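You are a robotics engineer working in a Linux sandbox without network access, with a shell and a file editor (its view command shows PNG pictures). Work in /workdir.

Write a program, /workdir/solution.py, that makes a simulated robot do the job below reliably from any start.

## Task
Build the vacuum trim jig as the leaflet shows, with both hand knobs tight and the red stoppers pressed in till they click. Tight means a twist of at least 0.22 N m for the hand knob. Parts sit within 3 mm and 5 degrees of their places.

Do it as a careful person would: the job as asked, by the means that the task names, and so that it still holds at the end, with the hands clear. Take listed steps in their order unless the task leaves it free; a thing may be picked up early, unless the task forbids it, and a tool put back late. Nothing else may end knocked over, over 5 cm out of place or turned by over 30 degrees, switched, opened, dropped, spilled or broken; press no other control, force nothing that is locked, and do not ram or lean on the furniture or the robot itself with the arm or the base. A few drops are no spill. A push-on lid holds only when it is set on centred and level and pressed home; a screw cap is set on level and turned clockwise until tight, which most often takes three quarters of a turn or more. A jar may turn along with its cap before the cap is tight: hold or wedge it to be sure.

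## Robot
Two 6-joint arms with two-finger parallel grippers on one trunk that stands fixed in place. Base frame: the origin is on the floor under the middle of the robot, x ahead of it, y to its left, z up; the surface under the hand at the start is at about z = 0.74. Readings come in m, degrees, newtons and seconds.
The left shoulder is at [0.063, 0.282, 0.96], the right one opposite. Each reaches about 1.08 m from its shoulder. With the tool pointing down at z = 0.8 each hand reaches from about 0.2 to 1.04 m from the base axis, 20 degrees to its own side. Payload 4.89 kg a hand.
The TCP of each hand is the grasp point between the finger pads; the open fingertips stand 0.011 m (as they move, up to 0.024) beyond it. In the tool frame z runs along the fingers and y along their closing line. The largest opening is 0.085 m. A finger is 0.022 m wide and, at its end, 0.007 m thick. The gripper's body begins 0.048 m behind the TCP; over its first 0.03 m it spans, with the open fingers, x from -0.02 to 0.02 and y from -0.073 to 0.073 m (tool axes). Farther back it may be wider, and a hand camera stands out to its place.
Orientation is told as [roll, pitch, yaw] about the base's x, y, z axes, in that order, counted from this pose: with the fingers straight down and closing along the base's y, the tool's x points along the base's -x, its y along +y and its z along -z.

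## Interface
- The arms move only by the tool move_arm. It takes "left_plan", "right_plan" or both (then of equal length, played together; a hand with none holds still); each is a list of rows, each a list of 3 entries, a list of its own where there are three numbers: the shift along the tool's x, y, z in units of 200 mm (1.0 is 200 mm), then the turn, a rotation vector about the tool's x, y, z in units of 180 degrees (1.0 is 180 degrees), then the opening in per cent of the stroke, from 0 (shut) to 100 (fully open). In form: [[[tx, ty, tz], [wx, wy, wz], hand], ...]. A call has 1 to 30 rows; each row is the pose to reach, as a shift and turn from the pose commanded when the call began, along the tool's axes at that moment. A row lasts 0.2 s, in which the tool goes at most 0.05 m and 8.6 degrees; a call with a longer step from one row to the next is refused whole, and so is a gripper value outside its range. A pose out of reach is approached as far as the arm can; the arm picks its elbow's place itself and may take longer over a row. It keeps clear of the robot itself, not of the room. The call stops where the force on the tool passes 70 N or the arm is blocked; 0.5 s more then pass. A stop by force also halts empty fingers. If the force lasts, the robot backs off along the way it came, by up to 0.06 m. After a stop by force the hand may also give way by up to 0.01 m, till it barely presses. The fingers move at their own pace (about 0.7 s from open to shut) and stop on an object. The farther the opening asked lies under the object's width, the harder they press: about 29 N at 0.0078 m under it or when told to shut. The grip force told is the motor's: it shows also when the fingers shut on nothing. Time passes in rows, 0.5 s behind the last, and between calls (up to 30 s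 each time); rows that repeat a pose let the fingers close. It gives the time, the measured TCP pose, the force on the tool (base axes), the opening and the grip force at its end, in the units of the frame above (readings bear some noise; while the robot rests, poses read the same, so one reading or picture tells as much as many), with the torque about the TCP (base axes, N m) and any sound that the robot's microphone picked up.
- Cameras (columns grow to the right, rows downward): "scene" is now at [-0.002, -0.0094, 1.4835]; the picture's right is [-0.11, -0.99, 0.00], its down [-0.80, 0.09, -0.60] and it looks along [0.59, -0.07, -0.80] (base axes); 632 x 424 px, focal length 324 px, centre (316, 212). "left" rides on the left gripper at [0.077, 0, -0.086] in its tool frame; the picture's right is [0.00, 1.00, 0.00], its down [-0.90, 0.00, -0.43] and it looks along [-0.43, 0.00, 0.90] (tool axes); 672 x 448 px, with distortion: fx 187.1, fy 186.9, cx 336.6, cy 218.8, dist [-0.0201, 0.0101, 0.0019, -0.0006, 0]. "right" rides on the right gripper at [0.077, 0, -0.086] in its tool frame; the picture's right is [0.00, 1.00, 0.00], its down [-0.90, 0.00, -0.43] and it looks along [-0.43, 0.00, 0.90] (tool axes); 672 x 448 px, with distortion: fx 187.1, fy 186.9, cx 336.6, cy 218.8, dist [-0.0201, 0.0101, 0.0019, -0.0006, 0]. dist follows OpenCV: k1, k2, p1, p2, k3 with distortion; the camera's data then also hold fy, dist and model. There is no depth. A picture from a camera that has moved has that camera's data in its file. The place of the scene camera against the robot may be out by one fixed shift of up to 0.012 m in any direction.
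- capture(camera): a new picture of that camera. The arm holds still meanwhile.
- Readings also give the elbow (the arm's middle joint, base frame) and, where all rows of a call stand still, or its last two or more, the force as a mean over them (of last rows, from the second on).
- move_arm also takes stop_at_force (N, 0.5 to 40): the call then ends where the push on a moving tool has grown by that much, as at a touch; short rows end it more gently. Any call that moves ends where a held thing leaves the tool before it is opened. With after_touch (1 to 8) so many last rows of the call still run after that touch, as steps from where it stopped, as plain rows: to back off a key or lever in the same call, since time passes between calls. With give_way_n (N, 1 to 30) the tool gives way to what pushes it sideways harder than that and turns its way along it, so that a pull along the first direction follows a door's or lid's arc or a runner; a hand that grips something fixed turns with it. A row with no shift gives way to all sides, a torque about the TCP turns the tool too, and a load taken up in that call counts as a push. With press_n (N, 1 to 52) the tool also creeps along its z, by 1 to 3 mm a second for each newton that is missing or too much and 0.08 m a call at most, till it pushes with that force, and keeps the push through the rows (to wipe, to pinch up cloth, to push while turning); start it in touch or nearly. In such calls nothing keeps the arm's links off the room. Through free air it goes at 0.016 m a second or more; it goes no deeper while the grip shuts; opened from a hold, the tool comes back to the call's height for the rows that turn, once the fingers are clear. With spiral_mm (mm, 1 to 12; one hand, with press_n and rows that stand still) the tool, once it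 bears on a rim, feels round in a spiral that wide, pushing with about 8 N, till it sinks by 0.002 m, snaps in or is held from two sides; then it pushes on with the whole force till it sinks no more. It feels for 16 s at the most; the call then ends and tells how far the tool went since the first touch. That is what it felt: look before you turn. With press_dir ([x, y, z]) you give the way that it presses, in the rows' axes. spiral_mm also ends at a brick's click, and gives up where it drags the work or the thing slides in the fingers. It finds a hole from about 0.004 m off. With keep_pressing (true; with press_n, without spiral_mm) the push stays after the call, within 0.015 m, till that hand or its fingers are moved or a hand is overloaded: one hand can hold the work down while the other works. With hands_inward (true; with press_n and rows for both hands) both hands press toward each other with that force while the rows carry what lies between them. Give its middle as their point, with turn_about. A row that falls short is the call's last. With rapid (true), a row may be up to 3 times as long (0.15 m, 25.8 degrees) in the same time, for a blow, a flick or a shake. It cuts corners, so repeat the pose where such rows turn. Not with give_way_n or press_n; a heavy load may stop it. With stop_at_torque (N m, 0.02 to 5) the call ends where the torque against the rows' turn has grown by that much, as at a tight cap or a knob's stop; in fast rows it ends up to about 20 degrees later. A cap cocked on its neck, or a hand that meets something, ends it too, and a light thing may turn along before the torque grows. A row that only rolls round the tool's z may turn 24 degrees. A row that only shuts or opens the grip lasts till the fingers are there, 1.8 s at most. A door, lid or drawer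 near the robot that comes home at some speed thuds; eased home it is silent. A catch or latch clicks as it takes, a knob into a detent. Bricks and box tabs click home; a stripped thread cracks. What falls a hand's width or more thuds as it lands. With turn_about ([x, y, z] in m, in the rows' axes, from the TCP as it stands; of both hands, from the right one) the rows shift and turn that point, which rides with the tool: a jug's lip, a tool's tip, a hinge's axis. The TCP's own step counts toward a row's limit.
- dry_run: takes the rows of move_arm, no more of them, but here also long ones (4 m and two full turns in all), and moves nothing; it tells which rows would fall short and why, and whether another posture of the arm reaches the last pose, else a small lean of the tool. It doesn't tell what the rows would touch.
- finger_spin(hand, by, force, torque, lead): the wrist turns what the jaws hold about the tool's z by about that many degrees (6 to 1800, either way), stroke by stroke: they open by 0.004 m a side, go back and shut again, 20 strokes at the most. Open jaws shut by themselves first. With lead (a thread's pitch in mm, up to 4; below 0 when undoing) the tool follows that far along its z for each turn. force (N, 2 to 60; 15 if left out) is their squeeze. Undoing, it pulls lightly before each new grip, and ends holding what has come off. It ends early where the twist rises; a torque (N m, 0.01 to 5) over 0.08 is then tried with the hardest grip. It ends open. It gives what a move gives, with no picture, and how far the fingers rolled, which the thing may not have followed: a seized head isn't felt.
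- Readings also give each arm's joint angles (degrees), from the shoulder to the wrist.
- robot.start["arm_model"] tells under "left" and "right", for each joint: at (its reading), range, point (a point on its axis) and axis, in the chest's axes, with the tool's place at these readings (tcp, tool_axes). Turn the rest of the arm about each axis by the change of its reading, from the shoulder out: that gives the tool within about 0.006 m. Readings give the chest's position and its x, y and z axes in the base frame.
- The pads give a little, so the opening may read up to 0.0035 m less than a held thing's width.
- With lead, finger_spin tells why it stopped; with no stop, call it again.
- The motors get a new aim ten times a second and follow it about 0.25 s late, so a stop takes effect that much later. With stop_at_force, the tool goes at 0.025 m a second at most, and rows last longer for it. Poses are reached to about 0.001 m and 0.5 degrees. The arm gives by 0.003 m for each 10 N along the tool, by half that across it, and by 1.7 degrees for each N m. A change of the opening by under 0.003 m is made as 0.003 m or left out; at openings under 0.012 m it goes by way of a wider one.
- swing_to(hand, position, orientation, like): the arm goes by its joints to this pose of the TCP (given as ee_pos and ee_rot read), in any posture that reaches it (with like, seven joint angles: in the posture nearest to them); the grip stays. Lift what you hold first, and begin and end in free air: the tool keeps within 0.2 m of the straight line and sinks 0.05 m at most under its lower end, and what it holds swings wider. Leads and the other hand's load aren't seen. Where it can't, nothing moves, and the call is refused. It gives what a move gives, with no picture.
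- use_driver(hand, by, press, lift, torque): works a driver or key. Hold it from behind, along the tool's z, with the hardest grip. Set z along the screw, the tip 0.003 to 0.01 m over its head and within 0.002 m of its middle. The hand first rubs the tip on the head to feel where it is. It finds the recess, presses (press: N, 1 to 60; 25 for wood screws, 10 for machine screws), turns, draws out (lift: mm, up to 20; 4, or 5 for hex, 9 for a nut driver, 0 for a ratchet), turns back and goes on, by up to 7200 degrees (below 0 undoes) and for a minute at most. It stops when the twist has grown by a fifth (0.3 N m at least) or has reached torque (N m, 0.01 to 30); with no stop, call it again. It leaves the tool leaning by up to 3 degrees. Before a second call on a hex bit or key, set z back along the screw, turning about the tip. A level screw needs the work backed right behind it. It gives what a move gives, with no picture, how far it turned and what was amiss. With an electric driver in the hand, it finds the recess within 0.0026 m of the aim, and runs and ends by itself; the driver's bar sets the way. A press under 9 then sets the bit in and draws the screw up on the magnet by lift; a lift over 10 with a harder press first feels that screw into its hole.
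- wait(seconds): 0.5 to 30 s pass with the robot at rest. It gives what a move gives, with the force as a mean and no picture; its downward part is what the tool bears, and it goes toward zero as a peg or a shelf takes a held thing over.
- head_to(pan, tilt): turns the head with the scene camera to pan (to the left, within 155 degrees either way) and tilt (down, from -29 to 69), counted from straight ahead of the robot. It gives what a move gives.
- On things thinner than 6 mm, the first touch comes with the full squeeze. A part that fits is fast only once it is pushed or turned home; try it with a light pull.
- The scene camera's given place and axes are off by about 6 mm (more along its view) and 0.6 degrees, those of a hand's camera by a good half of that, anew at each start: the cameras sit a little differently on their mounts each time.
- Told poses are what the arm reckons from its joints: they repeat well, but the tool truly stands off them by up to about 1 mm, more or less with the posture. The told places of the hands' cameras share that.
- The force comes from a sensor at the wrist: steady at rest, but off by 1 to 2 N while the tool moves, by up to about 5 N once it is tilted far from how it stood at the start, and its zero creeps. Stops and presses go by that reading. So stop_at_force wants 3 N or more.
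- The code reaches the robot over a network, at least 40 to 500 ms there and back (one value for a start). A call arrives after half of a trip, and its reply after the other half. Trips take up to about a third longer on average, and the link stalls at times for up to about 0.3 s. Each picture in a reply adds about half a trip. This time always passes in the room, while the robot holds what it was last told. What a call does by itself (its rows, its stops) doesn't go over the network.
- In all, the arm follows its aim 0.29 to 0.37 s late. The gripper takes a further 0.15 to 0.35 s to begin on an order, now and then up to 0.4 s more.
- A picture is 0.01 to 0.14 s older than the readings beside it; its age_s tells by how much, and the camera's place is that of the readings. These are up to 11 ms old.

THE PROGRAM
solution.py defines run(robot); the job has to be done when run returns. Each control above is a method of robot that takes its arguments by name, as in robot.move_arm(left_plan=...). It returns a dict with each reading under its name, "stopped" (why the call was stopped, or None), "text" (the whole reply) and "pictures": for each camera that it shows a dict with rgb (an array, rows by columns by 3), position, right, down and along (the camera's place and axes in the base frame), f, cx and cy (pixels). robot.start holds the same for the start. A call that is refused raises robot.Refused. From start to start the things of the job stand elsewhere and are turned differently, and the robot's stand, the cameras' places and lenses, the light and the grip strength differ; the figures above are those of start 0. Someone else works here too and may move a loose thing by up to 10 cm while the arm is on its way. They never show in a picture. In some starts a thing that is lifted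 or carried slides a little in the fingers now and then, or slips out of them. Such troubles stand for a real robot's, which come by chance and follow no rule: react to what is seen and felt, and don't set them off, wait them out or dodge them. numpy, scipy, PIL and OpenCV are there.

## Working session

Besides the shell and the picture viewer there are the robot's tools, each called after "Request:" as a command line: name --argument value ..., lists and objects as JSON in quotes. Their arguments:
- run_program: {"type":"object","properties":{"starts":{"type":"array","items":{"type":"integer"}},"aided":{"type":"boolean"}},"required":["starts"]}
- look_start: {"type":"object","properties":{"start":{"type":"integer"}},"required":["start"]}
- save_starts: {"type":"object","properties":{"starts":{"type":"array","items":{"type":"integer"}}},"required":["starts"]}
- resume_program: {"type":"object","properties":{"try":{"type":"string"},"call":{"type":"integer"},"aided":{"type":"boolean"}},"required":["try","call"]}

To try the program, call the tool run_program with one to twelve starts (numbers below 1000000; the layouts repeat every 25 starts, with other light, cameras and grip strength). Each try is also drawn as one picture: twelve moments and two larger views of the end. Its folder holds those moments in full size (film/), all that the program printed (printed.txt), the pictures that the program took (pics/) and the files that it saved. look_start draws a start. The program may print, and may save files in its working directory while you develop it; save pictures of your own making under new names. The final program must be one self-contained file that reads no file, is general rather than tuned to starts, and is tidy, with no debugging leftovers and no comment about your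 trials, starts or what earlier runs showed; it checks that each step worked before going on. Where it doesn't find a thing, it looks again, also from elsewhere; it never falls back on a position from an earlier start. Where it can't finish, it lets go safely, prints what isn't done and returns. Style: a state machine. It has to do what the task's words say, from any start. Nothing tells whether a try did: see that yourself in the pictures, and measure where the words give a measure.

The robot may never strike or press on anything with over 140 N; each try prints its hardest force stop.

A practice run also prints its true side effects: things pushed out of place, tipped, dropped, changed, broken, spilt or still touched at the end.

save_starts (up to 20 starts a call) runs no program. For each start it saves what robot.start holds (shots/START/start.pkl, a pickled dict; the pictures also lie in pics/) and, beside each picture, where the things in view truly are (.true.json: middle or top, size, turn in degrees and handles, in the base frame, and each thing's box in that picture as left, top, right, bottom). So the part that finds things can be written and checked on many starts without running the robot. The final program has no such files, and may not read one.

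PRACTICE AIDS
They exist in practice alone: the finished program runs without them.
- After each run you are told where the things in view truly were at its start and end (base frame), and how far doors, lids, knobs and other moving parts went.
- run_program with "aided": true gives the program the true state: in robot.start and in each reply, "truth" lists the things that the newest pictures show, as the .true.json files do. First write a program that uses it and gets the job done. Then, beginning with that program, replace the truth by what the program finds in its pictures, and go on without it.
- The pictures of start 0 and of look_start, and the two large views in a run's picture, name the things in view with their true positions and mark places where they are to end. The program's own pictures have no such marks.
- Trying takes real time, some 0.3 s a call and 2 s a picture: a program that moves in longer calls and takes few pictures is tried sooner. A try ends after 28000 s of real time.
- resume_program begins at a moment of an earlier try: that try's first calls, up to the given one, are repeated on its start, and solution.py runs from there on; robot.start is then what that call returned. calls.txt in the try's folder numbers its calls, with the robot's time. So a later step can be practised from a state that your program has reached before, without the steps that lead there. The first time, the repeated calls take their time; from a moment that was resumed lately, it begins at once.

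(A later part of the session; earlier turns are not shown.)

```bash
cd /workdir; cat src/g_small.py; cat src/gg_fallen.py
```

```text
# ---------------------------------------------------------------- finding small parts

RESTING_TILTS = {'ball': (0, 92), 'bushing': (0, 77, 180), 'stopper': (0, 69, 180), 'dowel': (0, 90),
                 'ring': (0, 90), 'knob': (0, 102, 180)}
SMALL = tuple(RESTING_TILTS)
TWO_ENDED = ('dowel', 'ring')


def novelty(view):
    """Where a picture shows colours, or edges of many directions, that no known thing accounts for."""
    usable = view.open & (view.strange >= 0)
    field = edge_field(cv2.GaussianBlur(view.smooth, (0, 0), 0.6) / view.camera.white, 0.07)
    field *= (cv2.erode(np.uint8(usable & ~view.known_edges.any(2)), np.ones((3, 3), np.uint8)) > 0)[..., None]
    strength = cv2.GaussianBlur(np.linalg.norm(field, axis=2), (0, 0), 5)
    corners = strength - 0.8 * np.linalg.norm(cv2.GaussianBlur(field, (0, 0), 5), axis=2)
    strange = cv2.GaussianBlur(view.strange * usable, (0, 0), 5)
    return corners * (0.5 + strange) + 0.08 * strange ** 2


def loose_spots(views, known, region, count):
    """Points in space where all views agree that something unknown lies."""
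    points = np.array([region.points(0.004, level) for level in (0.008, 0.02, 0.032)])
    ground = top_of([t for t in known if t.kind in ('base', 'nest')], points[0].reshape(-1, 3)) - TABLE
    points += ground.reshape(*points.shape[1:3], 1) * UP
    total, weights = np.zeros(points.shape[:3]), np.zeros(points.shape[:3])
    for view in views:
        seen = np.linalg.norm(points - view.eye, axis=-1) < 0.33
        seen[seen] = view.sees(points[seen], known)
        column, row = np.rint(view.project(points[seen])).astype(int).T
        weight = np.linalg.norm(points[seen] - view.eye, axis=1) ** -3
        total[seen] += weight * np.log(novelty(view)[row, column] + 0.02)
        weights[seen] += weight
    score = np.exp((total + 15 * np.log(0.02)) / (weights + 15)) - 0.04
    return [points[score[:, row, column].argmax(), row, column] for row, column in peaks(score.max(0), count, 3)]


@cache
def attitudes(kind):
    """Rotations that cover all ways in which a small part can lie."""
    count, spins = (200, range(0, 180, 15)) if kind == 'knob' else (420, [0])
    return np.array([R @ turn('z', spin) for R in evenly_turned(count) for spin in spins
                     if R[2, 2] > -0.01 or kind not in TWO_ENDED])


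class Patch:
    """The part of a view round a point, as a camera aimed at that point would show it, at 1 mm a pixel."""

    BODY, SHIFT = 28, 22

    def __init__(self, view, centre, others):
        self.sight = centre - view.eye
        self.distance = np.linalg.norm(self.sight)
        self.axes = aligning(UP, unit(self.sight))
        self.zoom = view.focal[0] / self.distance * MM / 3
        steps = np.arange(-self.BODY - self.SHIFT, self.BODY + self.SHIFT + 1) * MM
        points = grid(pose(centre, self.axes), steps, steps, 0)
        pixels = view.project(points)
        self.image, self.strange = view.sample(pixels), np.maximum(read(view.strange, pixels), 0)
        self.shine = read(view.shine, pixels)
        known = read(view.known_edges, pixels, cv2.INTER_NEAREST)
        fresh = ramp((known * unit(read(edge_field(view.smooth, 1), pixels))).sum(-1), 0.85, 0.4)
        self.edges = edge_field(self.image, 0.04) * fresh[..., None]
        nearer = points + (view.eye - points) * 0.02 / self.distance
        self.seen = view.sees(nearer.reshape(-1, 3), [t for t in others if t.kind in SMALL or t.middle[2] > centre[2]])
        self.seen = self.seen.reshape(points.shape[:2])

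    def amount(self, colour):
        """The area in square mm that has this colour, near the middle."""
        core = slice(self.SHIFT + 10, -self.SHIFT - 10)
        return (likeness(colour, self.image) * self.strange * self.seen)[core, core].sum()

    def cells(self, offsets):
        local = offsets @ self.axes
        xy = local[..., :2] * self.distance / (self.distance + local[..., 2:])
        column, row = np.moveaxis(np.clip(np.rint(xy / MM), -self.BODY, self.BODY).astype(int) + self.BODY, -1, 0)
        return row * (2 * self.BODY + 1) + column

    def scores(self, shape, rotations, offsets):
        """The evidence for a shape in each of the rotations, with its middle at each of the offsets."""
        side = 2 * self.BODY + 1
        colours = sorted(set(shape.colours) - {None})
        layers = np.dstack([self.edges, np.ones(self.seen.shape), self.shine]
                           + [worth_of(c, self.image, self.strange) for c in colours]) * self.seen[..., None]
        layers = cv2.GaussianBlur(np.float32(layers), (0, 0), 0.8)
        windows = np.lib.stride_tricks.sliding_window_view(layers, (side, side), (0, 1))[::2, ::2]
        eyes = shape.middle - self.sight @ rotations
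        points, along, length = shape.outline(eyes)
        along = (along @ rotations.transpose(0, 2, 1) @ self.axes)[..., :2]
        length = length * np.linalg.norm(along, axis=-1) / MM * self.zoom
        edge_cells = self.cells((points - shape.middle) @ rotations.transpose(0, 2, 1))
        face_cells = self.cells((shape.faces[:, :3] - shape.middle) @ rotations.transpose(0, 2, 1))
        face_layer = 4 + np.array([colours.index(c) if c else 0 for c in shape.colours])
        direction, areas = doubled(along), shape.showing(eyes) / MM ** 2 * self.zoom ** 2
        values = np.c_[length * direction[..., 0], length * direction[..., 1], -0.2 * length,
                       GLOSS * shape.gleam(eyes, rotations[:, 2], areas), areas]
        cells = np.c_[edge_cells, edge_cells + side ** 2, edge_cells + 2 * side ** 2,
                      face_cells + 3 * side ** 2, face_cells + face_layer * side ** 2]
        used = values != 0
        templates = sparse.csr_matrix((np.float32(values[used]), cells[used], np.r_[0, np.cumsum(used.sum(1))]),
                                      (len(rotations), layers.shape[2] * side ** 2))
        scores = templates @ np.ascontiguousarray(windows.reshape(len(windows) ** 2, -1).T)
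        shifts = np.clip(np.rint((offsets @ self.axes)[:, :2] / MM / 2 + self.SHIFT / 2), 0, self.SHIFT).astype(int)
        return scores[:, shifts[:, 1] * (self.SHIFT + 1) + shifts[:, 0]]


def views_of(views, point, count, others):
    """The nearest views that see a point, from sides as different as may be."""
    around = point + np.r_[np.eye(3), -np.eye(3)[:2]] * 0.008
    worth = {view: view.sees(around, others).mean() ** 2 / np.linalg.norm(point - view.eye) ** 2 for view in views}
    chosen = []
    while len(chosen) < count and worth and max(worth.values()) > 0:
        best = max(worth, key=worth.get)
        chosen.append(best)
        worth = {view: value * ramp(angle_between(view.eye - point, best.eye - point), -5, 25)
                 for view, value in worth.items() if view is not best}
    return chosen


def top_of(things, points):
    """The height of the highest of the things, or of the bench, at these points."""
    top = np.full(len(points), TABLE)
    for thing in things:
        near = np.flatnonzero(np.linalg.norm((points - thing.middle)[:, :2], axis=1) < thing.shape.radius)
        back = inverse(thing.pose)
        above = apply(back, np.c_[points[near, :2], np.full(len(near), 2.0)])
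        for solid in thing.shape.solids if len(near) else ():
            enter, leave = crossing(solid, above, -back[:3, 2])
            top[near] = np.maximum(top[near], np.where(enter < leave, 2.0003 - enter, 0))
    return top


def unlikeliness(thing, others):
    """What speaks against a pose of a small part: that it floats, or sinks into something, or is a rare one."""
    tilt = angle_between(thing.pose[:3, 2], UP)
    if thing.corners[:, 2].max() < top_of(others, thing.middle[None])[0] + 0.006:
        return np.inf
    room = clearance(thing.shape.hull, thing.pose[None], others).min() / MM
    sunk = (TABLE - thing.corners[:, 2].min()) / MM if tilt < 3 else -room
    rare = 8 * (3 < tilt < 177) + 14 * (thing.kind == 'ring' and 20 < tilt < 160) + 20 * (thing.kind == 'ball' and tilt > 110)
    return rare + 4 * max(room - 1.2, 0) + 4 * max(sunk - 2, 0)


class Guess:
    """A small part at a pose, with what the pictures and its support say for it."""

    def __init__(self, views, thing, others):
        self.thing, self.rating = thing, Rating(views, thing, others)
        self.worth = self.rating.evidence - unlikeliness(thing, others)


def rest_on(thing, others):
    """Lets a part down onto what is just under it, or lifts it out of that; tells whether there is such a thing."""
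    lifts = np.arange(-4, 4.1, 0.25) * MM
    free = clearance(thing.shape.hull, np.array([shifted(thing.pose, z * UP) for z in lifts]), others).min(0) > -1e-4
    if free[0] or not free[-1]:
        return False
    thing.pose = shifted(thing.pose, lifts[free][0] * UP)
    return True


def settled(views, thing, others):
    """Refines a small part; where it lies about as such parts come to rest, it is taken to lie just so."""
    refine(views, [thing], FREE, NEAR, others)
    if thing.kind in TWO_ENDED and thing.pose[2, 2] < 0:
        thing.pose = thing.pose @ pose(2 * thing.shape.middle, turn('x', 180))
    R = thing.pose[:3, :3]
    bearing = np.degrees(np.arctan2(R[1, 2], R[0, 2])) + 90
    if thing.kind != 'knob':
        thing.pose[:3, :3] = turn('z', bearing) @ turn('x', angle_between(R[:, 2], UP))
    free = Guess(views, thing, others)
    for tilt in RESTING_TILTS[thing.kind]:
        rest = turn('z', bearing if 0 < tilt < 180 else yaw_of(R)) @ turn('x', tilt)
        off = min(gap(pose(R=R), pose(R=rest @ turn('z', spin)))[1] for spin in (0, 180))
        if (off if thing.kind == 'knob' else angle_between(R[:, 2], rest[:, 2])) < (30 if tilt % 180 == 0 else 12):
            resting = Thing(thing.kind, pose(thing.middle - rest @ thing.shape.middle, rest))
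            refine(views, [resting], spread(0.005, (0.001, 0.001, 10)), NEAR, others)
            if rest_on(resting, others):
                refine(views, [resting], spread((0.005, 0.005, 0.0004), (0.001, 0.001, 10)), NEAR[1:], others)
            guess = Guess(views, resting, others)
            if guess.worth > free.worth - 0.04 * free.rating.length:
                return guess
    return free


def identify(views, spot, kinds, others):
    """Guesses at the small part near a spot: the best for each of the kinds that its colour allows."""
    views = views_of(views, spot, 4, others)
    patches = [Patch(view, spot, others) for view in views]
    if len(patches) < 2:
        return []
    steps = np.arange(-14, 15, 2) * MM
    offsets = np.array(list(product(steps, steps, np.arange(-26, 15, 2) * MM)))
    ground = top_of(others, grid(pose(spot), 2 * steps, 2 * steps, 0).reshape(-1, 3)).max()
    guesses = []
    for kind in kinds:
        shape, rotations = SHAPES[kind], attitudes(kind)
        colour, least = {'stopper': ('red', 50), 'bushing': ('brass', 80), 'knob': ('black', 120)}.get(kind, ('grey', 25))
        if np.mean([patch.amount(colour) for patch in patches]) < least:
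            continue
        scores = np.concatenate([sum(patch.scores(shape, rotations[k:k + 420], offsets) for patch in patches)
                                 for k in range(0, len(rotations), 420)])
        foot = (rotations[:, 2] @ (shape.corners - shape.middle).T).min(1)[:, None] + spot[2] + offsets[:, 2]
        scores[(foot < TABLE - 0.003) | (foot > ground + 0.004)] = -np.inf
        best, place = scores.max(1), scores.argmax(1)
        tilts = np.degrees(np.arccos(rotations[:, 2, 2]))
        bands = [np.flatnonzero((tilts >= low) & (tilts < high)) for low, high in pairwise((0, 1, 58, 95, 135, 181))]
        starts = [band[best[band].argmax()] for band in bands if len(band)]
        tries = [settled(views, Thing(kind, pose(spot + offsets[place[k]] - rotations[k] @ shape.middle, rotations[k])),
                         others) for k in starts if best[k] > max(0.5 * best.max(), 0)]
        guesses += sorted(tries, key=lambda guess: -guess.worth)[:1]
    return guesses


def find_small(views, wanted, known, region, refuted):
    """The wanted small parts, a kind for each, as far as the views show them; it takes more where one was refuted."""
    found, wanted = [], list(wanted)

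    def accept(guesses, least):
        for guess in sorted(guesses, key=lambda guess: -guess.worth):
            thing = guess.thing
            doubts = sum(t.kind == thing.kind and np.linalg.norm(t.middle - thing.middle) < 0.008 for t in refuted)
            overlap = any(t.touches(thing.middle, 0.003) or room_for(thing.kind, thing.pose[None], [t])[0] < -0.004 for t in found)
            if (guess.worth > least + 8 * doubts and thing.kind in wanted and not overlap
                    and region.widened(0.012).holds(thing.middle)):
                found.append(thing)
                wanted.remove(thing.kind)

    for least in (24, 10):
        if wanted:
            fresh, guesses = [view.discounting(known + found) for view in views], []
            for spot in loose_spots(fresh, known + found, region, len(wanted) + 5):
                if wanted and not any(thing.touches(spot, 0.004) for thing in found):
                    guesses += identify(fresh, spot, sorted(set(wanted)), known + found)
                    accept(guesses, 70 if {'bushing', 'knob', 'ring', 'stopper'} & set(wanted) else 35)
            accept(guesses, least)
    return found


def has_gone(views, thing, others):
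    """Whether the views show that a thing is no longer at its place; one that was only nudged is followed."""
    views = views_of(views, thing.middle, 3, others) if thing.kind in SMALL else nearest_views(views, thing, 3)
    if not views:
        return False
    nudged = Thing(thing.kind, thing.pose)
    refine(views, [nudged], NUDGED, NEAR, others)
    rating = Rating(views, nudged, others)
    if rating.length > 20 and rating.edges > 0.55:
        thing.pose = nudged.pose
    return rating.length > 20 and (rating.edges < 0.38 or rating.colour < 0.35)


# ---------------------------------------------------------------- finding large parts that have fallen

FLIPS = [pose(R=np.diag(signs)) for signs in ((1, 1, 1), (-1, -1, 1), (1, -1, -1), (-1, 1, -1))]
SIDES_DOWN = Rotation.from_euler('xy', [(0, 0)] * 3 + [(90, 0), (-90, 0), (0, 90), (0, -90), (180, 0)], degrees=True)
RANDOM = np.random.default_rng(0)


class Clues:
    """What a view shows of unknown parts of a colour, for rating very many poses at once."""

    def __init__(self, view, colour):
        rgb = view.smooth / view.camera.white
        alike, edges = np.float32(likeness(colour, rgb)), edge_field(rgb, 0.05)
        fresh = ramp((view.known_edges * unit(edges)).sum(-1), 0.85, 0.4) * ndimage.maximum_filter(alike, 5)
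        worth = 0.5 * alike * np.maximum(view.strange, 0) - 0.4 * (1 - alike)
        self.view = view
        self.layers = np.float32(np.dstack([edges * fresh[..., None], np.ones(alike.shape), worth]) * view.open[..., None])

    def at(self, points, blur):
        return read(cv2.GaussianBlur(self.layers, (0, 0), blur), self.view.project(points))

    def scores(self, shape, poses, blur):
        """The evidence for a shape at each of the poses, in mm of its edges."""
        eyes = inverse(poses)[:, :3] @ np.r_[self.view.eye, 1]
        points, along, length = shape.outline(eyes)
        points, ahead, faces = (p @ poses[:, :3, :3].transpose(0, 2, 1) + poses[:, None, :3, 3]
                                for p in (points, points + along * MM, shape.faces[:, :3]))
        found, direction = self.at(points, blur), doubled(self.view.project(ahead) - self.view.project(points))
        edges = (found[..., :2] * direction).sum(-1) * blur ** 0.7 - 0.2 * found[..., 2]
        return (length / MM * edges).sum(1) + (shape.showing(eyes) / MM ** 2 * self.at(faces, blur)[..., 3]).sum(1) / 6


def tumbled_poses(views, kind, region, others, last):
    """The likeliest poses of a large part that may lie in any way: of many at random, the best are varied and kept.

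    Some of those at random lie under the pose where the part was last, if that is in the region.
    """
    shape, count = SHAPES[kind].sketch(50), 6000
    clues = [Clues(view, Counter(shape.colours).most_common(1)[0][0]) for view in views]
    corners, extent = shape.corners - shape.middle, np.ptp(shape.corners, axis=0)

    def rated(middles, turns, blur):
        poses = np.tile(np.eye(4), (len(middles), 1, 1))
        poses[:, :3, :3] = turns.as_matrix()
        middles[:, 2] = np.maximum(middles[:, 2], TABLE - (poses[:, 2, :3] @ corners.T).min(1))
        poses[:, :3, 3] = middles - turns.apply(shape.middle)
        return poses, sum(clue.scores(shape, poses, blur) for clue in clues)

    spots = np.array([region.points(0.008, level).reshape(-1, 3) for level in (0.01, 0.03, 0.05)])
    spots += (top_of(others, spots[0]) - TABLE)[:, None] * UP
    chance = np.exp(12 * np.mean([clue.at(spots, 5)[..., 3] for clue in clues], 0)).ravel()
    middles = RANDOM.choice(spots.reshape(-1, 3), count, p=chance / chance.sum())
    middles[::2, 2] = TABLE
    wobbles = Rotation.from_rotvec(RANDOM.normal(size=(count, 3)) * RANDOM.uniform(0, 0.4, (count, 1)))
    turns = (Rotation.from_rotvec(RANDOM.uniform(0, 2 * np.pi, (count, 1)) * UP) * wobbles
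             * SIDES_DOWN[RANDOM.integers(3 if kind in ('rack', 'gasket', 'nest') else 7, size=count)])
    if last is not None and region.holds(middle := apply(last, shape.middle)):
        some = count // 4
        middles[:some] = middle + RANDOM.normal(size=(some, 3)) * 0.01 - RANDOM.uniform(0, middle[2] - TABLE, (some, 1)) * UP
        turns[:some] = wobbles[:some] * Rotation.from_matrix(last[:3, :3])
    poses, scores = rated(middles, turns, 4)
    for kept, step in zip(np.geomspace(70, 5, 14).astype(int), np.geomspace(0.01, 0.001, 14)):
        brood = 1500 // kept
        parents = np.repeat(poses[np.argsort(-scores)[:kept]], brood, 0)
        noise = step * RANDOM.standard_t(2, (len(parents), 6)) * (RANDOM.random((len(parents), 6)) < 0.5)
        noise[::brood] = 0
        turns = Rotation.from_matrix(parents[:, :3, :3])
        poses, scores = rated(parents[:, :3, 3] + turns.apply(shape.middle + noise[:, :3] * np.sqrt(extent / 0.06)),
                              turns * Rotation.from_rotvec(2.5 * noise[:, 3:] / np.sqrt(extent @ extent - extent ** 2)),
                              max(step / 0.0025, 1))
        best = np.arange(kept) * brood + scores.reshape(kept, brood).argmax(1)
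        poses, scores = poses[best], scores[best]
    return list(poses)


def way_round(views, first, kinds, last, others):
    """The part, of any of the kinds and any way round in the place of a first guess, that the views bear out best.

    Of ways round that look alike, it takes the one nearest to how the part lay last. Gives the evidence and the part.
    """
    guesses, middle = [], first.shape.middle * (0, 0, 1)
    for kind, flip in product(kinds, FLIPS):
        thing = Thing(kind, first.pose @ pose(middle) @ flip @ pose(-middle))
        alike = np.trace(last.get(kind, np.eye(4))[:3, :3].T @ thing.pose[:3, :3])
        guesses.append((Rating(views, thing, others).evidence + 2 * alike, thing))
    return max(guesses, key=lambda guess: guess[0])


def fallen_part(views, kinds, starts, last, others):
    """The part that two views or more bear out best near one of the poses, resting on something; or None."""
    guesses = []
    for T, reaches in product(starts, (NEAR, WIDE)):
        first = Thing(kinds[0], T)
        refine(views, [first], FREE, reaches, others)
        room = clearance(first.shape.hull, first.pose[None], others).min()
        if (room < 0.014 and (room > -0.01 or kinds[0] in ('gasket', 'nest')) and Rating(views, first, others).borne_out
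                and sum(Rating([view], first, others).edges > 0.35 for view in views) > 1):
            guesses.append(way_round(views, first, kinds, last, others))
    _, thing = max(guesses, key=lambda guess: guess[0], default=(0, None))
    if thing:
        refine(views, [thing], FREE, NEAR[1:], others)
    return thing


def find_fallen(views, wanted, known, region, last):
    """The wanted large parts, a kind for each, as far as close views show them, however they lie."""
    found = []
    for kinds, foot, level in LARGE:
        mine = [kind for kind in wanted if kind in kinds]
        misses = 0
        while mine and misses < 3:
            others, names = known + found, sorted(set(mine))
            fresh, lost = [view.discounting(others) for view in views], [last[kind] for kind in names if kind in last]
            starts = tumbled_poses(fresh, names[0], region, others, lost[misses % len(lost)] if lost else None)
            if not misses:
                starts += lost + flat_candidates(views, names[0], pose(foot * MM * UP), level * MM, region, 1, others)
            if thing := fallen_part(fresh, names, starts, last, others):
                found.append(thing)
                mine.remove(thing.kind)
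            misses += not thing
    return found
```

```bash
cd /workdir; ls runs | tail -15; cat tools/lg.sh; cat tools/see.py; cat tools/t_plan.py
```

```text
038_start14
038_start21
038_start3
039_start0
039_start14
039_start21
039_start3
040_start100
040_start103
040_start114
040_start116
041_start112
041_start117
041_start128
041_start141
#!/bin/bash
# lg.sh RUN from to
awk -v a=${2:-0} -v b=${3:-99999} '$1+0>=a && $1+0<=b' /workdir/runs/$1*/log.txt | grep -vE "==|play|route|settle|over |entered|home |held |hold |base seen|host|gripped|stroke|SLID|missing \[\]|entry height" | sed -E 's/np.float64//g; s/ +/ /g; s/ level \[[^]]*\]//' | cut -c1-${4:-150}
from lib import *
import os
os.chdir('/tmp'); exec(open('/workdir/src/y_dev.py').read().split('SAVE_AT =')[0].replace("open('log.txt', 'w')","None"))
Thing.__module__='x'
# usage: see.py run pattern [crop mm] [cols] [scale]
run=sys.argv[1]; files=[f for p in sys.argv[2].split(',') for f in sorted(glob.glob('/workdir/runs/%s*/see_%s*.pkl'%(run,p)))]
crop=eval(sys.argv[3]) if len(sys.argv)>3 else None; cols=int(sys.argv[4]) if len(sys.argv)>4 else 2; scale=float(sys.argv[5]) if len(sys.argv)>5 else 1
ims=[]
for f in files:
    views,things=undump(f)
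    for v in views[:6]:
        ims.append(label(draw(v,things if os.environ.get('RAW') is None else [],scale,crop),os.path.basename(f)[4:-4]))
sheet(ims,cols); print(len(ims))
from lib import *
import lib
class R:
    Refused=KeyError
def make(s):
    d=calibrated(s); r=R(); r.start=d['start']; job=Job(r)
    job.arms=[a for a in job.arms if np.linalg.norm((a.kinematics.shoulder-d['base'][:3,3])[:2])<0.97]
    W=[Thing(*k) for f in('big','small') for k in pickle.load(open(f'/workdir/view/{f}{s}.pkl','rb'))]
    for t in W:
        if t.kind in SMALL and t.corners[:,2].min()<TABLE and abs(t.pose[2,2])<0.9: t.pose=shifted(t.pose,(TABLE-t.corners[:,2].min())*UP)
    b=Bench.__new__(Bench); b.base=next(t for t in W if t.kind=='base'); b.built=[b.base]; b.frame=d['bench']; pass
    b.fixtures=[t for t in W if t.kind in('leaflet','rest')]; b.loose=[t for t in W if t.kind not in('base','leaflet','rest')]; b.seats={}; b.cramped=set(); b.hints=[]; b.last={}; b.doubted=[]; b.put_down=None; b.refuted=[]
    b.open_seats=[(step, seat) for step in LEAFLET for seat in step.seats]; job.bench=b
    return job
if __name__=='__main__':
  for s in map(int,sys.argv[1:]):
    job=make(s); b=job.bench; t0=time.time(); line=''; hop=0; slow=0
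    while b.open_seats:
        step=job.step=b.open_seats[0][0]; mine=[t for t in b.loose if t.kind==step.kind]
        if not mine: line+=' | no '+step.kind; b.open_seats.pop(0); continue
        t1=time.time(); job.setbacks=0; job.failure=None; job.choose(); th=job.part; early=th.kind!=step.kind; line+=' EARLY'*early
        nxt=job.plan(); tr=job.transfer; slow=max(slow,time.time()-t1); kind=th.kind
        tl=lambda T:angle_between((T@tr.grasp)[:3,2],-UP)
        relay=job.seat is None
        if tr.cost>5.5 or relay: line+=' | %s %s %.1f t%.0f/%.0f'%(kind,tr.arm.hand[0],tr.cost,tl(tr.start),tl(tr.end))+(' R%.0f>%.0f'%(angle_between(tr.start[:3,2],UP),angle_between(tr.end[:3,2],UP)) if relay else '')
        if nxt!=job.fetch or hop>4:
            line+=' BAD'
            if early or job.snags[th]<2 and hop<=4: continue
            job.seat=b.open_seats[0][1]; th.pose=b.base.pose@job.seat; b.build_in(th,job.seat,job.seat); hop=0; continue
        if relay:
            hop+=1; th.pose=tr.end; tilt=angle_between(th.pose[:3,2],UP); want=min(RESTING_TILTS.get(kind,(0,)),key=lambda t:abs(t-tilt))
            if abs(want-tilt)>3 and kind in SMALL:
                line+=' falls%d'%want
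                if kind=='knob': th.pose=pose(th.pose[:3,3],turn('z',40)@turn('x',want))
                else: ax=unit(np.cross(UP,th.pose[:3,2])); th.pose=pose(th.pose[:3,3],from_rotvec(ax*np.radians(want-tilt))@th.pose[:3,:3])
            th.pose=shifted(th.pose,(TABLE-th.corners[:,2].min())*UP); continue
        hop=0; th.pose=shifted(tr.end,-job.drop*UP); b.build_in(th,job.seat,job.seat)
        if kind=='nest':
            tools=[pose(apply(b.base.pose, seat[:3, 3] + 0.055 * UP), FINGERS_DOWN) for st, seat in b.open_seats if st.kind == 'knob']
            sh=shift_into_reach(b.base,b.frame[:3,3],np.array(tools),job.arms,[t for t in job.obstacles() if t not in b.built])
            if sh.any(): line+=' | shift %.0f'%(np.linalg.norm(sh)*1e3); b.move_jig(shifted(b.base.pose,sh))
    print(s,'%.0fs/%.0f'%(time.time()-t0,slow),line,flush=True)
```

```bash
cd /workdir; tools/lg.sh 041_start112 0 99999 130 | grep -vE "SEATED|fetch .* edges 0.[5-9]| height|put down .*edges|plan |inspect |found " | head -90
```

```text
 0.0 began Sat Dec 26 18:52:07 2026
 23.8 mount [-1.61 -1.17 4.07] base [815.26 32.98 740. ] -134.95336109593967 0.8470088628736049
 68.4 mount [0.98 1.39 2.9 ] base [814.91 33.54 740.01] -134.88025879290495 0.8409872055773461
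 302.5 fetch hose wall moved 0.2 0.1 edges 0.03 colour 0.00 len 106
 302.5 SETBACK 1 the hose wall is not where it was
 302.5 LOST hose wall
 302.5 search [274.56 174.67 15. ]
 475.8 shift [0. 0. 0.]
 544.4 RETRY ring
 548.5 RETRY ring
 587.2 touch [ 0.19 -0.17 6.63]
 594.4 pull -0.7
 598.5 RETRY knob
 606.2 touch [ 1.03 -0.22 6.55]
 613.4 pull -6.2
 737.9 SETBACK 1 the knob had to be put down too often
 745.6 aside knob foot 0.3 [-1. 0.9 1.3]
 776.3 SETBACK 2 the knob had to be put down too often
 786.1 aside knob foot -0.2 [-2.3 1.4 1.2]
 823.1 touch [-0.76 -0.05 8.16]
 830.4 pull -3.1
 963.5 fetch dowel moved 0.8 0.0 edges 0.49 colour 1.00 len 24
1004.3 fetch stopper moved 0.3 0.1 edges 0.46 colour 0.95 len 30
1008.6 SETBACK 1 the stopper had to be put down too often
1015.9 aside stopper foot 1.7 [ 0.3 -0.1 -0.5]
1106.8 SETBACK 1 the stopper had to be put down too often
1113.3 aside stopper foot -0.4 [-0.6 0.2 0.5]
1168.6 SETBACK 4 a stopper does not click
1175.1 SETBACK 8 a stopper does not click
1210.8 SETBACK 1 the crown does not sit in its seat
1210.8 LOST crown
1210.8 search [ 0.93 -3.91 128.18]
1225.6 missing ['crown']
1225.6 SETBACK 4 no crown was found
1323.4 missing ['crown']
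1323.4 search [ 1.07 -5.24 128.18]
1369.2 SETBACK 5 the crown does not sit in its seat
1369.2 LOST crown
1369.2 search [ -1.37 -7.25 128.18]
1404.6 fetch crown moved 0.9 0.3 edges 0.35 colour 0.97 len 190
1404.6 SETBACK 6 the crown is not where it was
1404.6 LOST crown
1404.6 search [ -0.54 -7.49 128.17]
1426.5 fetch crown moved 1.0 1.2 edges 0.37 colour 0.97 len 206
1433.1 search [ -0.54 -8.03 128.17]
1450.2 fetch crown moved 0.3 0.3 edges 0.31 colour 0.97 len 200
1450.2 SETBACK 8 the crown is not where it was
1450.2 LOST crown
1450.2 search [ -0.68 -8.31 128.17]
1465.1 missing ['crown']
1465.1 SETBACK 11 no crown was found
1573.7 missing ['crown']
1573.7 search [ -0.69 -7.8 128.18]
1594.3 missing ['crown']
1594.3 search [-40. 3. 128.29]
1628.8 missing ['crown']
1628.8 search [ 456. -265. 15.]
1653.4 missing ['crown']
1653.4 search [ 268. -261. 15.]
1669.5 missing ['crown']
1669.5 search [ 76. 171. 15.]
1699.2 missing ['crown']
1699.2 search [ 400. -261. 15.]
1725.2 missing ['crown']
1725.2 search [ 108. -261. 15.]
1745.0 missing ['crown']
1745.0 search [ 376. -265. 15.]
1763.5 missing ['crown']
1763.5 search [-64. 27. 112.39]
1790.0 missing ['crown']
1790.0 search [ 36. -21. 128.06]
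1819.4 missing ['crown']
1819.4 search [-72. -25. 112.31]
1860.0 missing ['crown']
1860.0 SETBACK 14 no crown was found
1959.2 missing ['crown']
1959.2 search [ -0.69 -7.8 128.17]
1980.1 missing ['crown']
1980.1 search [ 40. -5. 128.08]
2009.6 missing ['crown']
2009.6 search [ 76. 171. 15.]
2043.0 missing ['crown']
2043.0 search [-64. 7. 112.35]
2089.6 fetch crown moved 0.5 0.0 edges 0.41 colour 0.96 len 227
```

```bash
cd /workdir; tools/lg.sh 041_start117 0 99999 130 | grep -vE "SEATED|fetch .* edges 0.[5-9]| height|put down .*edges|plan |inspect |found " | head -60
```

```text
 0.0 began Sat Dec 26 18:52:08 2026
 28.6 mount [ 2.64 -2.29 -1.73] base [814.33 103.73 740. ] -135.0018555314798 0.8156119833592014
 96.7 mount [ 0.27 0.61 -4.39] base [815.22 104.04 740. ] -134.9964255324205 0.8507369790681054
 176.0 SETBACK 1 the ring had to be put down too often
 186.2 aside ring foot 0.6 [ 0.2 -0.2 0.5]
 204.4 fetch ball moved 0.2 0.0 edges 0.47 colour 0.68 len 22
 250.6 fetch ball moved 1.0 0.0 edges 0.40 colour 0.99 len 38
 589.5 shift [0. 0. 0.]
 713.9 SETBACK 1 the knob had to be put down too often
 722.3 aside knob foot 1.5 [-3.8 1.3 2. ]
 763.0 SETBACK 2 the knob had to be put down too often
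 773.4 aside knob foot 0.2 [ 0.4 -0.1 0.9]
 814.6 SETBACK 3 the knob had to be put down too often
 823.5 aside knob foot -0.5 [-6.3 3.3 1.4]
 867.3 touch [ 0.33 -0.03 6.5 ]
 875.3 pull -7.5
1007.9 SETBACK 1 the knob had to be put down too often
1018.9 aside knob foot 0.7 [-4.9 3.6 4.2]
1063.0 touch [-0.31 -0.09 6.27]
1070.9 pull -5.7
```

```bash
cd /workdir; awk '$1+0>=1150 && $1+0<=1215' runs/041_start112/log.txt | grep -vE "route|settle" | cut -c1-210; echo; awk '$1+0>=1338 && $1+0<=1375' runs/041_start112/log.txt | grep -vE "route|settle|play" | cut -c1-210; echo ; awk '$1+0>=2070' runs/041_start112/log.txt | grep -vE "route|settle|play" | cut -c1-210; ls runs/041_start112 | grep -E "see_(0[89]|1)" | tr '\n' ' '
```

```text
1150.5    play r 1 {'rapid': True} off [-0.31 -0.35  0.15] F [-3.9 -3.6  0.8] w 17.5  
1151.9    play r 3 {} off [-0.6  -0.08 -0.05] F [-3.8 -3.6  0.4] w 17.5  
1153.2    play r 3 {} off [ 0.15 -0.25 -0.55] F [-3.1 -3.1  0.6] w 17.5  
1154.5    play r 3 {} off [ 0.22 -0.37 -0.65] F [-4.2 -4.   0.2] w 17.5  
1155.8    play r 3 {} off [ 0.26 -0.32 -0.35] F [-3.8 -3.9  0.7] w 17.5  
1155.8 == insert call 566 real 1960 cpu 174 mem 665 stopper
1155.8 over part off [-0.21  0.27 10.62] [ -0.16  -0.02 105.01] F [-3.8 -3.9  0.7] T [ 0.3  -0.24  0.64]
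1157.7    play r 4 {'stop_at_force': 4} off [ 0.56 -0.42  1.39] F [-3.2 -4.4  0.4] w 17.5 stopped in row 4 (right hand): FORCE 
1157.7 entered part off [-0.4   0.65  6.78] [  0.06  -0.12 105.  ] F [-3.2 -4.4  0.4] T [ 0.33 -0.22  0.63]
1158.8    play r 2 {'stop_at_force': 8} off [-0.3  -0.2   0.49] F [ 0.1 -2.9  1.3] w 17.5  
1158.8 home part off [-0.14  0.66  3.54] [  0.34  -0.12 104.96] F [ 0.1 -2.9  1.3] T [ 0.24 -0.31  0.53]
1158.8 held 0.57
1158.8 SLID? 0.57 -> 0.87 (np.float64(0.015191835133018746), np.float64(0.7119540487039505))
1158.8 hold [11.64  0.    9.76] [-0.    0.71  0.  ]
1158.8 height -10.5
1158.8 == release call 569 real 1969 cpu 176 mem 665 stopper
1162.5    play r 3 {'rapid': True} off [-0.32  0.17 -0.61] F [-3.3 -3.2 -0.3] w 25.5  
1162.5 == verify call 570 real 1981 cpu 176 mem 665 stopper
1162.5 base seen [-0.18  0.63 -0.26] [-0.07  0.09  0.04] length 643 edges 0.41
1162.5 SEATED stopper [-0.23  0.15  0.71] [-0.3 -0.3 -0. ] level [-0.23  0.08  0.04] edges 0.68 colour 1.00
1162.5 == choose call 571 real 1982 cpu 176 mem 665 stopper
1162.5 == press call 571 real 1982 cpu 176 mem 665 stopper
1165.4    play r 8 {'rapid': True} off [-0.32 -0.68  8.76] F [-4.6 -3.4 15.1] w 0.0  
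1168.6    play r 18 {'stop_at_force': 32} off [-0.72 -0.58 34.46] F [-7.  -0.7  3.3] w 0.0 stopped in row 13 (right hand): FORCE 
1168.6 press height 18.5 [-7.  -0.7  3.3] tilt 20
1168.6 SETBACK 4 a stopper does not click
1169.7    play r 1 {'rapid': True} off [ 1.08  0.32 -1.54] F [-1.9  0.9 -0.4] w 0.0  
1169.7 == choose call 574 real 1999 cpu 176 mem 665 stopper
1169.7 == press call 574 real 1999 cpu 176 mem 665 stopper
1171.3    play r 3 {'rapid': True} off [0.18 0.72 9.26] F [-4.2  0.9 13.7] w 0.0  
1175.1    play r 18 {'stop_at_force': 40} off [-0.32  0.82 34.76] F [-5.6 -1.6  3.3] w 0.0 stopped in row 16 (right hand): FORCE 
1175.1 press height 18.8 [-5.6 -1.6  3.3] tilt 20
1175.1 SETBACK 8 a stopper does not click
1176.0    play r 1 {'rapid': True} off [ 1.88  0.72 -1.84] F [-1.7  0.5 -0.9] w 0.0  
1176.0 == choose call 577 real 2016 cpu 176 mem 665 stopper
1176.0 == press call 577 real 2016 cpu 176 mem 665 stopper
1177.4    play r 3 {'rapid': True} off [-0.42 -0.48 -0.24] F [-2.1  0.9 -1.1] w 0.0  
1180.9    play r 14 {'stop_at_force': 40} off [-0.62 -0.08 13.66] F [-4.3 -1.3 21.5] w 0.0  heard: snap
1180.9 press height -2.3 [-4.3 -1.3 21.5] tilt 20
1182.0    play r 2 {'rapid': True} off [-0.52 -0.28  0.66] F [-1.7  0.4 -1.1] w 0.0  
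1182.0 == choose call 580 real 2028 cpu 176 mem 665 stopper
1182.0 == plan call 580 real 2028 cpu 176 mem 665 crown
1182.0 plan crown left cost 0.9 tilts 0 0 w 0.042 seat [  0.   0. 112.] drop 0.0
1182.0 == fetch call 580 real 2028 cpu 176 mem 665 crown
1187.1    play r 21 {'rapid': True} off [-0.16 -0.15  1.  ] F [-0.8  0.1 -0.2] w 0.0  
1191.4    play l 18 {'rapid': True} off [-1.37 -0.24 -0.38] F [-0.5 -0.7 -0.7] w 56.0  
1191.4 fetch crown moved 0.6 0.1 edges 0.91 colour 0.99 len 266
1194.2    play l 9 {'stop_at_force': 6} off [ 0.87 -0.01 -0.38] F [-0.2 -1.  -0.4] w 56.0  
1196.3    play l 1 {} off [ 0.77 -0.01 -0.38] F [-0.4 -0.9 -0.6] w 42.0  
1196.3 gripped 42.0 for 42.0 35.5
1196.3 == carry call 585 real 2051 cpu 176 mem 665 crown
1200.0    play l 14 {'rapid': True} off [ 0.92 -0.83 -0.4 ] F [-0.4 -0.9 -1.4] w 42.0  
1200.0 == aim call 586 real 2059 cpu 177 mem 665 crown
1200.0 held 0.90
1200.0 hold [0.21 0.27 0.06] [ 0.16 -0.1   0.02]
1200.0 base seen [ 1.55 -1.84 -1.06] [ 0.06  0.05 -0.4 ] length 540 edges 0.63
1200.0   host dowel [ 0.38 -0.32] edges 0.00
1200.0   host dowel [ 0.25 -0.41] edges 0.00
1201.5    play l 1 {'rapid': True} off [0.53 0.08 0.51] F [-0.4 -0.7 -1.4] w 42.0  
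1202.8    play l 3 {} off [-0.16 -0.45  0.01] F [-0.3 -1.1 -1. ] w 42.0  
1204.1    play l 3 {} off [ 0.28  0.06 -0.49] F [-0.1 -0.8 -0.9] w 42.0  
1204.1 == insert call 590 real 2069 cpu 177 mem 665 crown
1204.1 over part off [-0.22 -0.11 23.5 ] [  0.48   0.22 179.93] F [-0.1 -0.8 -0.9] T [ 0.13 -0.04  0.02]
1205.7    play l 4 {'stop_at_force': 4} off [ 0.08 -0.34  0.69] F [-0.3 -0.4  0. ] w 42.0  
1205.7 entered part off [ 0.2   0.08 18.9 ] [  0.48   0.06 179.93] F [-0.3 -0.4  0. ] T [ 0.03 -0.07  0.03]
1205.7 held 0.90
1205.7 hold [0.01 0.03 0.01] [-0.02  0.07 -0.03]
1205.7 entry height 19.7
1207.2    play l 7 {'stop_at_force': 8} off [ 0.38 -0.54 20.27] F [-0.5 -0.6  0.5] w 42.0 stopped in row 4 (left hand): FORCE 
1207.2 home part off [ 0.14  0.36 18.79] [  0.37   0.26 179.95] F [-0.5 -0.6  0.5] T [ 0.07 -0.04  0.02]
1207.2 held 0.91
1207.2 hold [ 0.02  0.02 -0.01] [-0.04  0.01  0.  ]
1207.2 height 19.7
1207.2 == release call 594 real 2082 cpu 177 mem 665 crown
1209.2    play l 3 {'rapid': True} off [-0.27  0.27  0.  ] F [-0.2 -1.  -0.6] w 56.8  
1209.2 == verify call 595 real 2086 cpu 177 mem 665 crown
1209.2 base seen [-0.16  0.18 -1.08] [0.04 0.06 0.05] length 648 edges 0.68
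1209.2 SEATED crown [ 0.18 -1.77 -1.45] [-0.11 -0.19  0.03] level [ 0.37 -1.62 -0.05] edges 0.30 colour 0.94
1210.8    play l 1 {'rapid': True} off [-0.44  0.17  0.14] F [-0.7 -1.2 -1.1] w 56.8  
1210.8 base seen [-0.43 -0.31 -1.26] [ 0.06  0.05 -0.04] length 653 edges 0.66
1210.8 SEATED crown [-0.22 -1.69 -1.52] [-0.31  0.14  0.06] level [-0.12 -1.5  -0.07] edges 0.36 colour 0.98
1210.8 SETBACK 1 the crown does not sit in its seat
1210.8 LOST crown
1210.8 == choose call 598 real 2091 cpu 178 mem 665 crown
1210.8 == search call 598 real 2091 cpu 178 mem 665 crown
1210.8 search [  0.93  -3.91 128.18]
1212.9    play l 3 {'rapid': True} off [-0.41  0.76 -0.38] F [-0.5 -1.  -0.8] w 84.8  

1343.2 found crown [ -1.67  -9.21 135.28] tilt 31
1343.2 missing []
1343.2 == choose call 671 real 2326 cpu 200 mem 665 crown
1343.2 == plan call 671 real 2326 cpu 200 mem 665 crown
1343.2 plan crown right cost 4.0 tilts 31 0 w 0.042 seat [  0.   0. 112.] drop 0.0
1343.2 == fetch call 671 real 2326 cpu 200 mem 665 crown
1350.3 fetch crown moved 0.1 0.1 edges 0.94 colour 1.00 len 200
1355.4 gripped 42.0 for 42.0 35.8
1355.4 == carry call 675 real 2345 cpu 200 mem 665 crown
1357.4 == aim call 676 real 2350 cpu 200 mem 665 crown
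1357.4 held 0.87
1357.4 hold [0.61 0.04 0.36] [-0.05  0.48 -0.03]
1357.4 base seen [ 0.24  0.18 -1.32] [0.05 0.01 0.03] length 536 edges 0.55
1357.4   host dowel [ 0.29 -0.29] edges 0.00
1357.4   host dowel [ 0.17 -0.38] edges 0.00
1361.4 == insert call 680 real 2357 cpu 200 mem 665 crown
1361.4 over part off [-0.27  0.04 24.03] [  -0.19    0.24 -179.96] F [-1.4  0.3 -1.2] T [-0.06 -0.19 -0.02]
1363.1 entered part off [ 0.2   0.23 19.13] [  -0.03    0.4  -179.96] F [-1.   0.7  2.7] T [-0.16 -0.13  0.  ]
1363.1 held 0.90
1363.1 hold [-0.03  0.04  0.01] [-0.1  -0.03  0.02]
1363.1 entry height 19.8
1364.6 home part off [ 0.1   0.21 19.12] [  -0.08    0.09 -179.98] F [-0.7  0.2  1.5] T [-0.08 -0.08 -0.01]
1364.6 held 0.89
1364.6 hold [ 0.01  0.03 -0.01] [-0.07  0.01 -0.01]
1364.6 height 19.8
1364.6 == release call 684 real 2370 cpu 200 mem 665 crown
1366.6 == verify call 685 real 2375 cpu 200 mem 665 crown
1366.6 base seen [-0.05  0.16 -0.75] [ 0.06 -0.   -0.02] length 649 edges 0.76
1366.6 SEATED crown [ 0.77 -0.65 -2.38] [-0.53  0.43  0.04] level [ 0.64 -0.85 -0.08] edges 0.39 colour 0.95
1369.2 base seen [ 0.18 -0.1  -0.39] [ 0.02  0.01 -0.09] length 682 edges 0.73
1369.2 SEATED crown [-0.78 -1.41  1.04] [0.04 0.16 0.21] level [-0.55 -1.55  0.11] edges 0.33 colour 0.95
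1369.2 SETBACK 5 the crown does not sit in its seat
1369.2 LOST crown
1369.2 == choose call 688 real 2380 cpu 201 mem 665 crown
1369.2 == search call 688 real 2380 cpu 201 mem 665 crown
1369.2 search [ -1.37  -7.25 128.18]

2076.0 found crown [ -1.29  -7.44 135.74] tilt 20
2076.0 missing []
2076.0 == choose call 963 real 3529 cpu 390 mem 665 crown
2076.0 == plan call 963 real 3529 cpu 390 mem 665 crown
2076.0 plan crown right cost 2.2 tilts 20 0 w 0.042 seat [  0.   0. 112.] drop 0.0
2076.0 == fetch call 963 real 3530 cpu 390 mem 665 crown
2089.6 fetch crown moved 0.5 0.0 edges 0.41 colour 0.96 len 227
2094.8 gripped 42.0 for 42.0 35.6
2094.8 == carry call 968 real 3559 cpu 390 mem 665 crown
2096.5 == aim call 969 real 3564 cpu 390 mem 665 crown
2096.5 held 0.88
2096.5 hold [0.1  0.1  1.74] [ 0.25  0.24 -0.05]
2096.5 base seen [-0.07 -0.02 -1.05] [0.02 0.02 0.17] length 591 edges 0.63
2096.5   host dowel [ 0.31 -0.22] edges 0.00
2096.5   host dowel [ 0.19 -0.3 ] edges 0.00
2099.2 == insert call 972 real 3572 cpu 391 mem 665 crown
2099.2 over part off [-0.   -0.12 24.18] [   0.21    0.23 -179.81] F [-0.3 -0.6 -0.2] T [ 0.09 -0.06  0.02]
2101.0 entered part off [-0.41  0.1  18.68] [   0.06    0.23 -179.82] F [-0.2  0.3  1.2] T [ 0.   -0.1   0.03]
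2101.0 held 0.91
2101.0 hold [-0.03 -0.01  0.03] [ 0.07 -0.06 -0.01]
2101.0 entry height 19.8
2102.5 home part off [-0.74  0.46 18.66] [   0.12    0.34 -179.81] F [-0.5  0.2  1.4] T [ 0.   -0.11  0.04]
2102.5 held 0.90
2102.5 hold [-0.01 -0.01 -0.  ] [ 0.04 -0.02 -0.  ]
2102.5 height 19.3
2102.5 == release call 976 real 3588 cpu 391 mem 665 crown
2104.4 == verify call 977 real 3593 cpu 391 mem 665 crown
2104.4 base seen [ 0.06  0.11 -0.58] [ 0.05  0.01 -0.  ] length 647 edges 0.79
2104.4 SEATED crown [-0.89  0.13  0.99] [ 0.13 -0.4   0.29] level [-0.92  0.1   0.1 ] edges 0.44 colour 0.94
2104.4 == choose call 978 real 3595 cpu 391 mem 665 crown
2104.4 == finish call 978 real 3595 cpu 391 mem 665 crown
see_0801_survey.pkl see_0808_survey.pkl see_0814_survey.pkl see_0823_survey.pkl see_0830_survey.pkl see_0837_survey.pkl see_0843_survey.pkl see_0851_survey.pkl see_0860_survey.pkl see_0870_survey.pkl see_0928_survey.pkl see_0936_survey.pkl see_0945_survey.pkl see_0954_survey.pkl see_0963_survey.pkl see_0966_fetch.pkl see_0970_hold.pkl see_0974_hold.pkl see_0976_hold.pkl see_0978_seated.pkl 
```

```bash
cd /workdir; ls runs/041_start112 | grep -vE "^see_|^state_"; cat runs/041_start112/printed.txt | tail -20 | cut -c1-600; ls runs/041_start112/film; cd tools; RAW=1 python see.py 041_start112 0596,0598,0686,0978 "(150,60,520,380)" 2 1.6
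```

```text
calls.txt
film
film.png
log.txt
pics
printed.txt
solution.py
00_0s.png
01_44s.png
02_134s.png
03_192s.png
04_306s.png
05_486s.png
06_753s.png
07_982s.png
08_1226s.png
09_1438s.png
10_1787s.png
11_2109s.png
   0.0 began Sat Dec 26 20:19:50 2026
4
```

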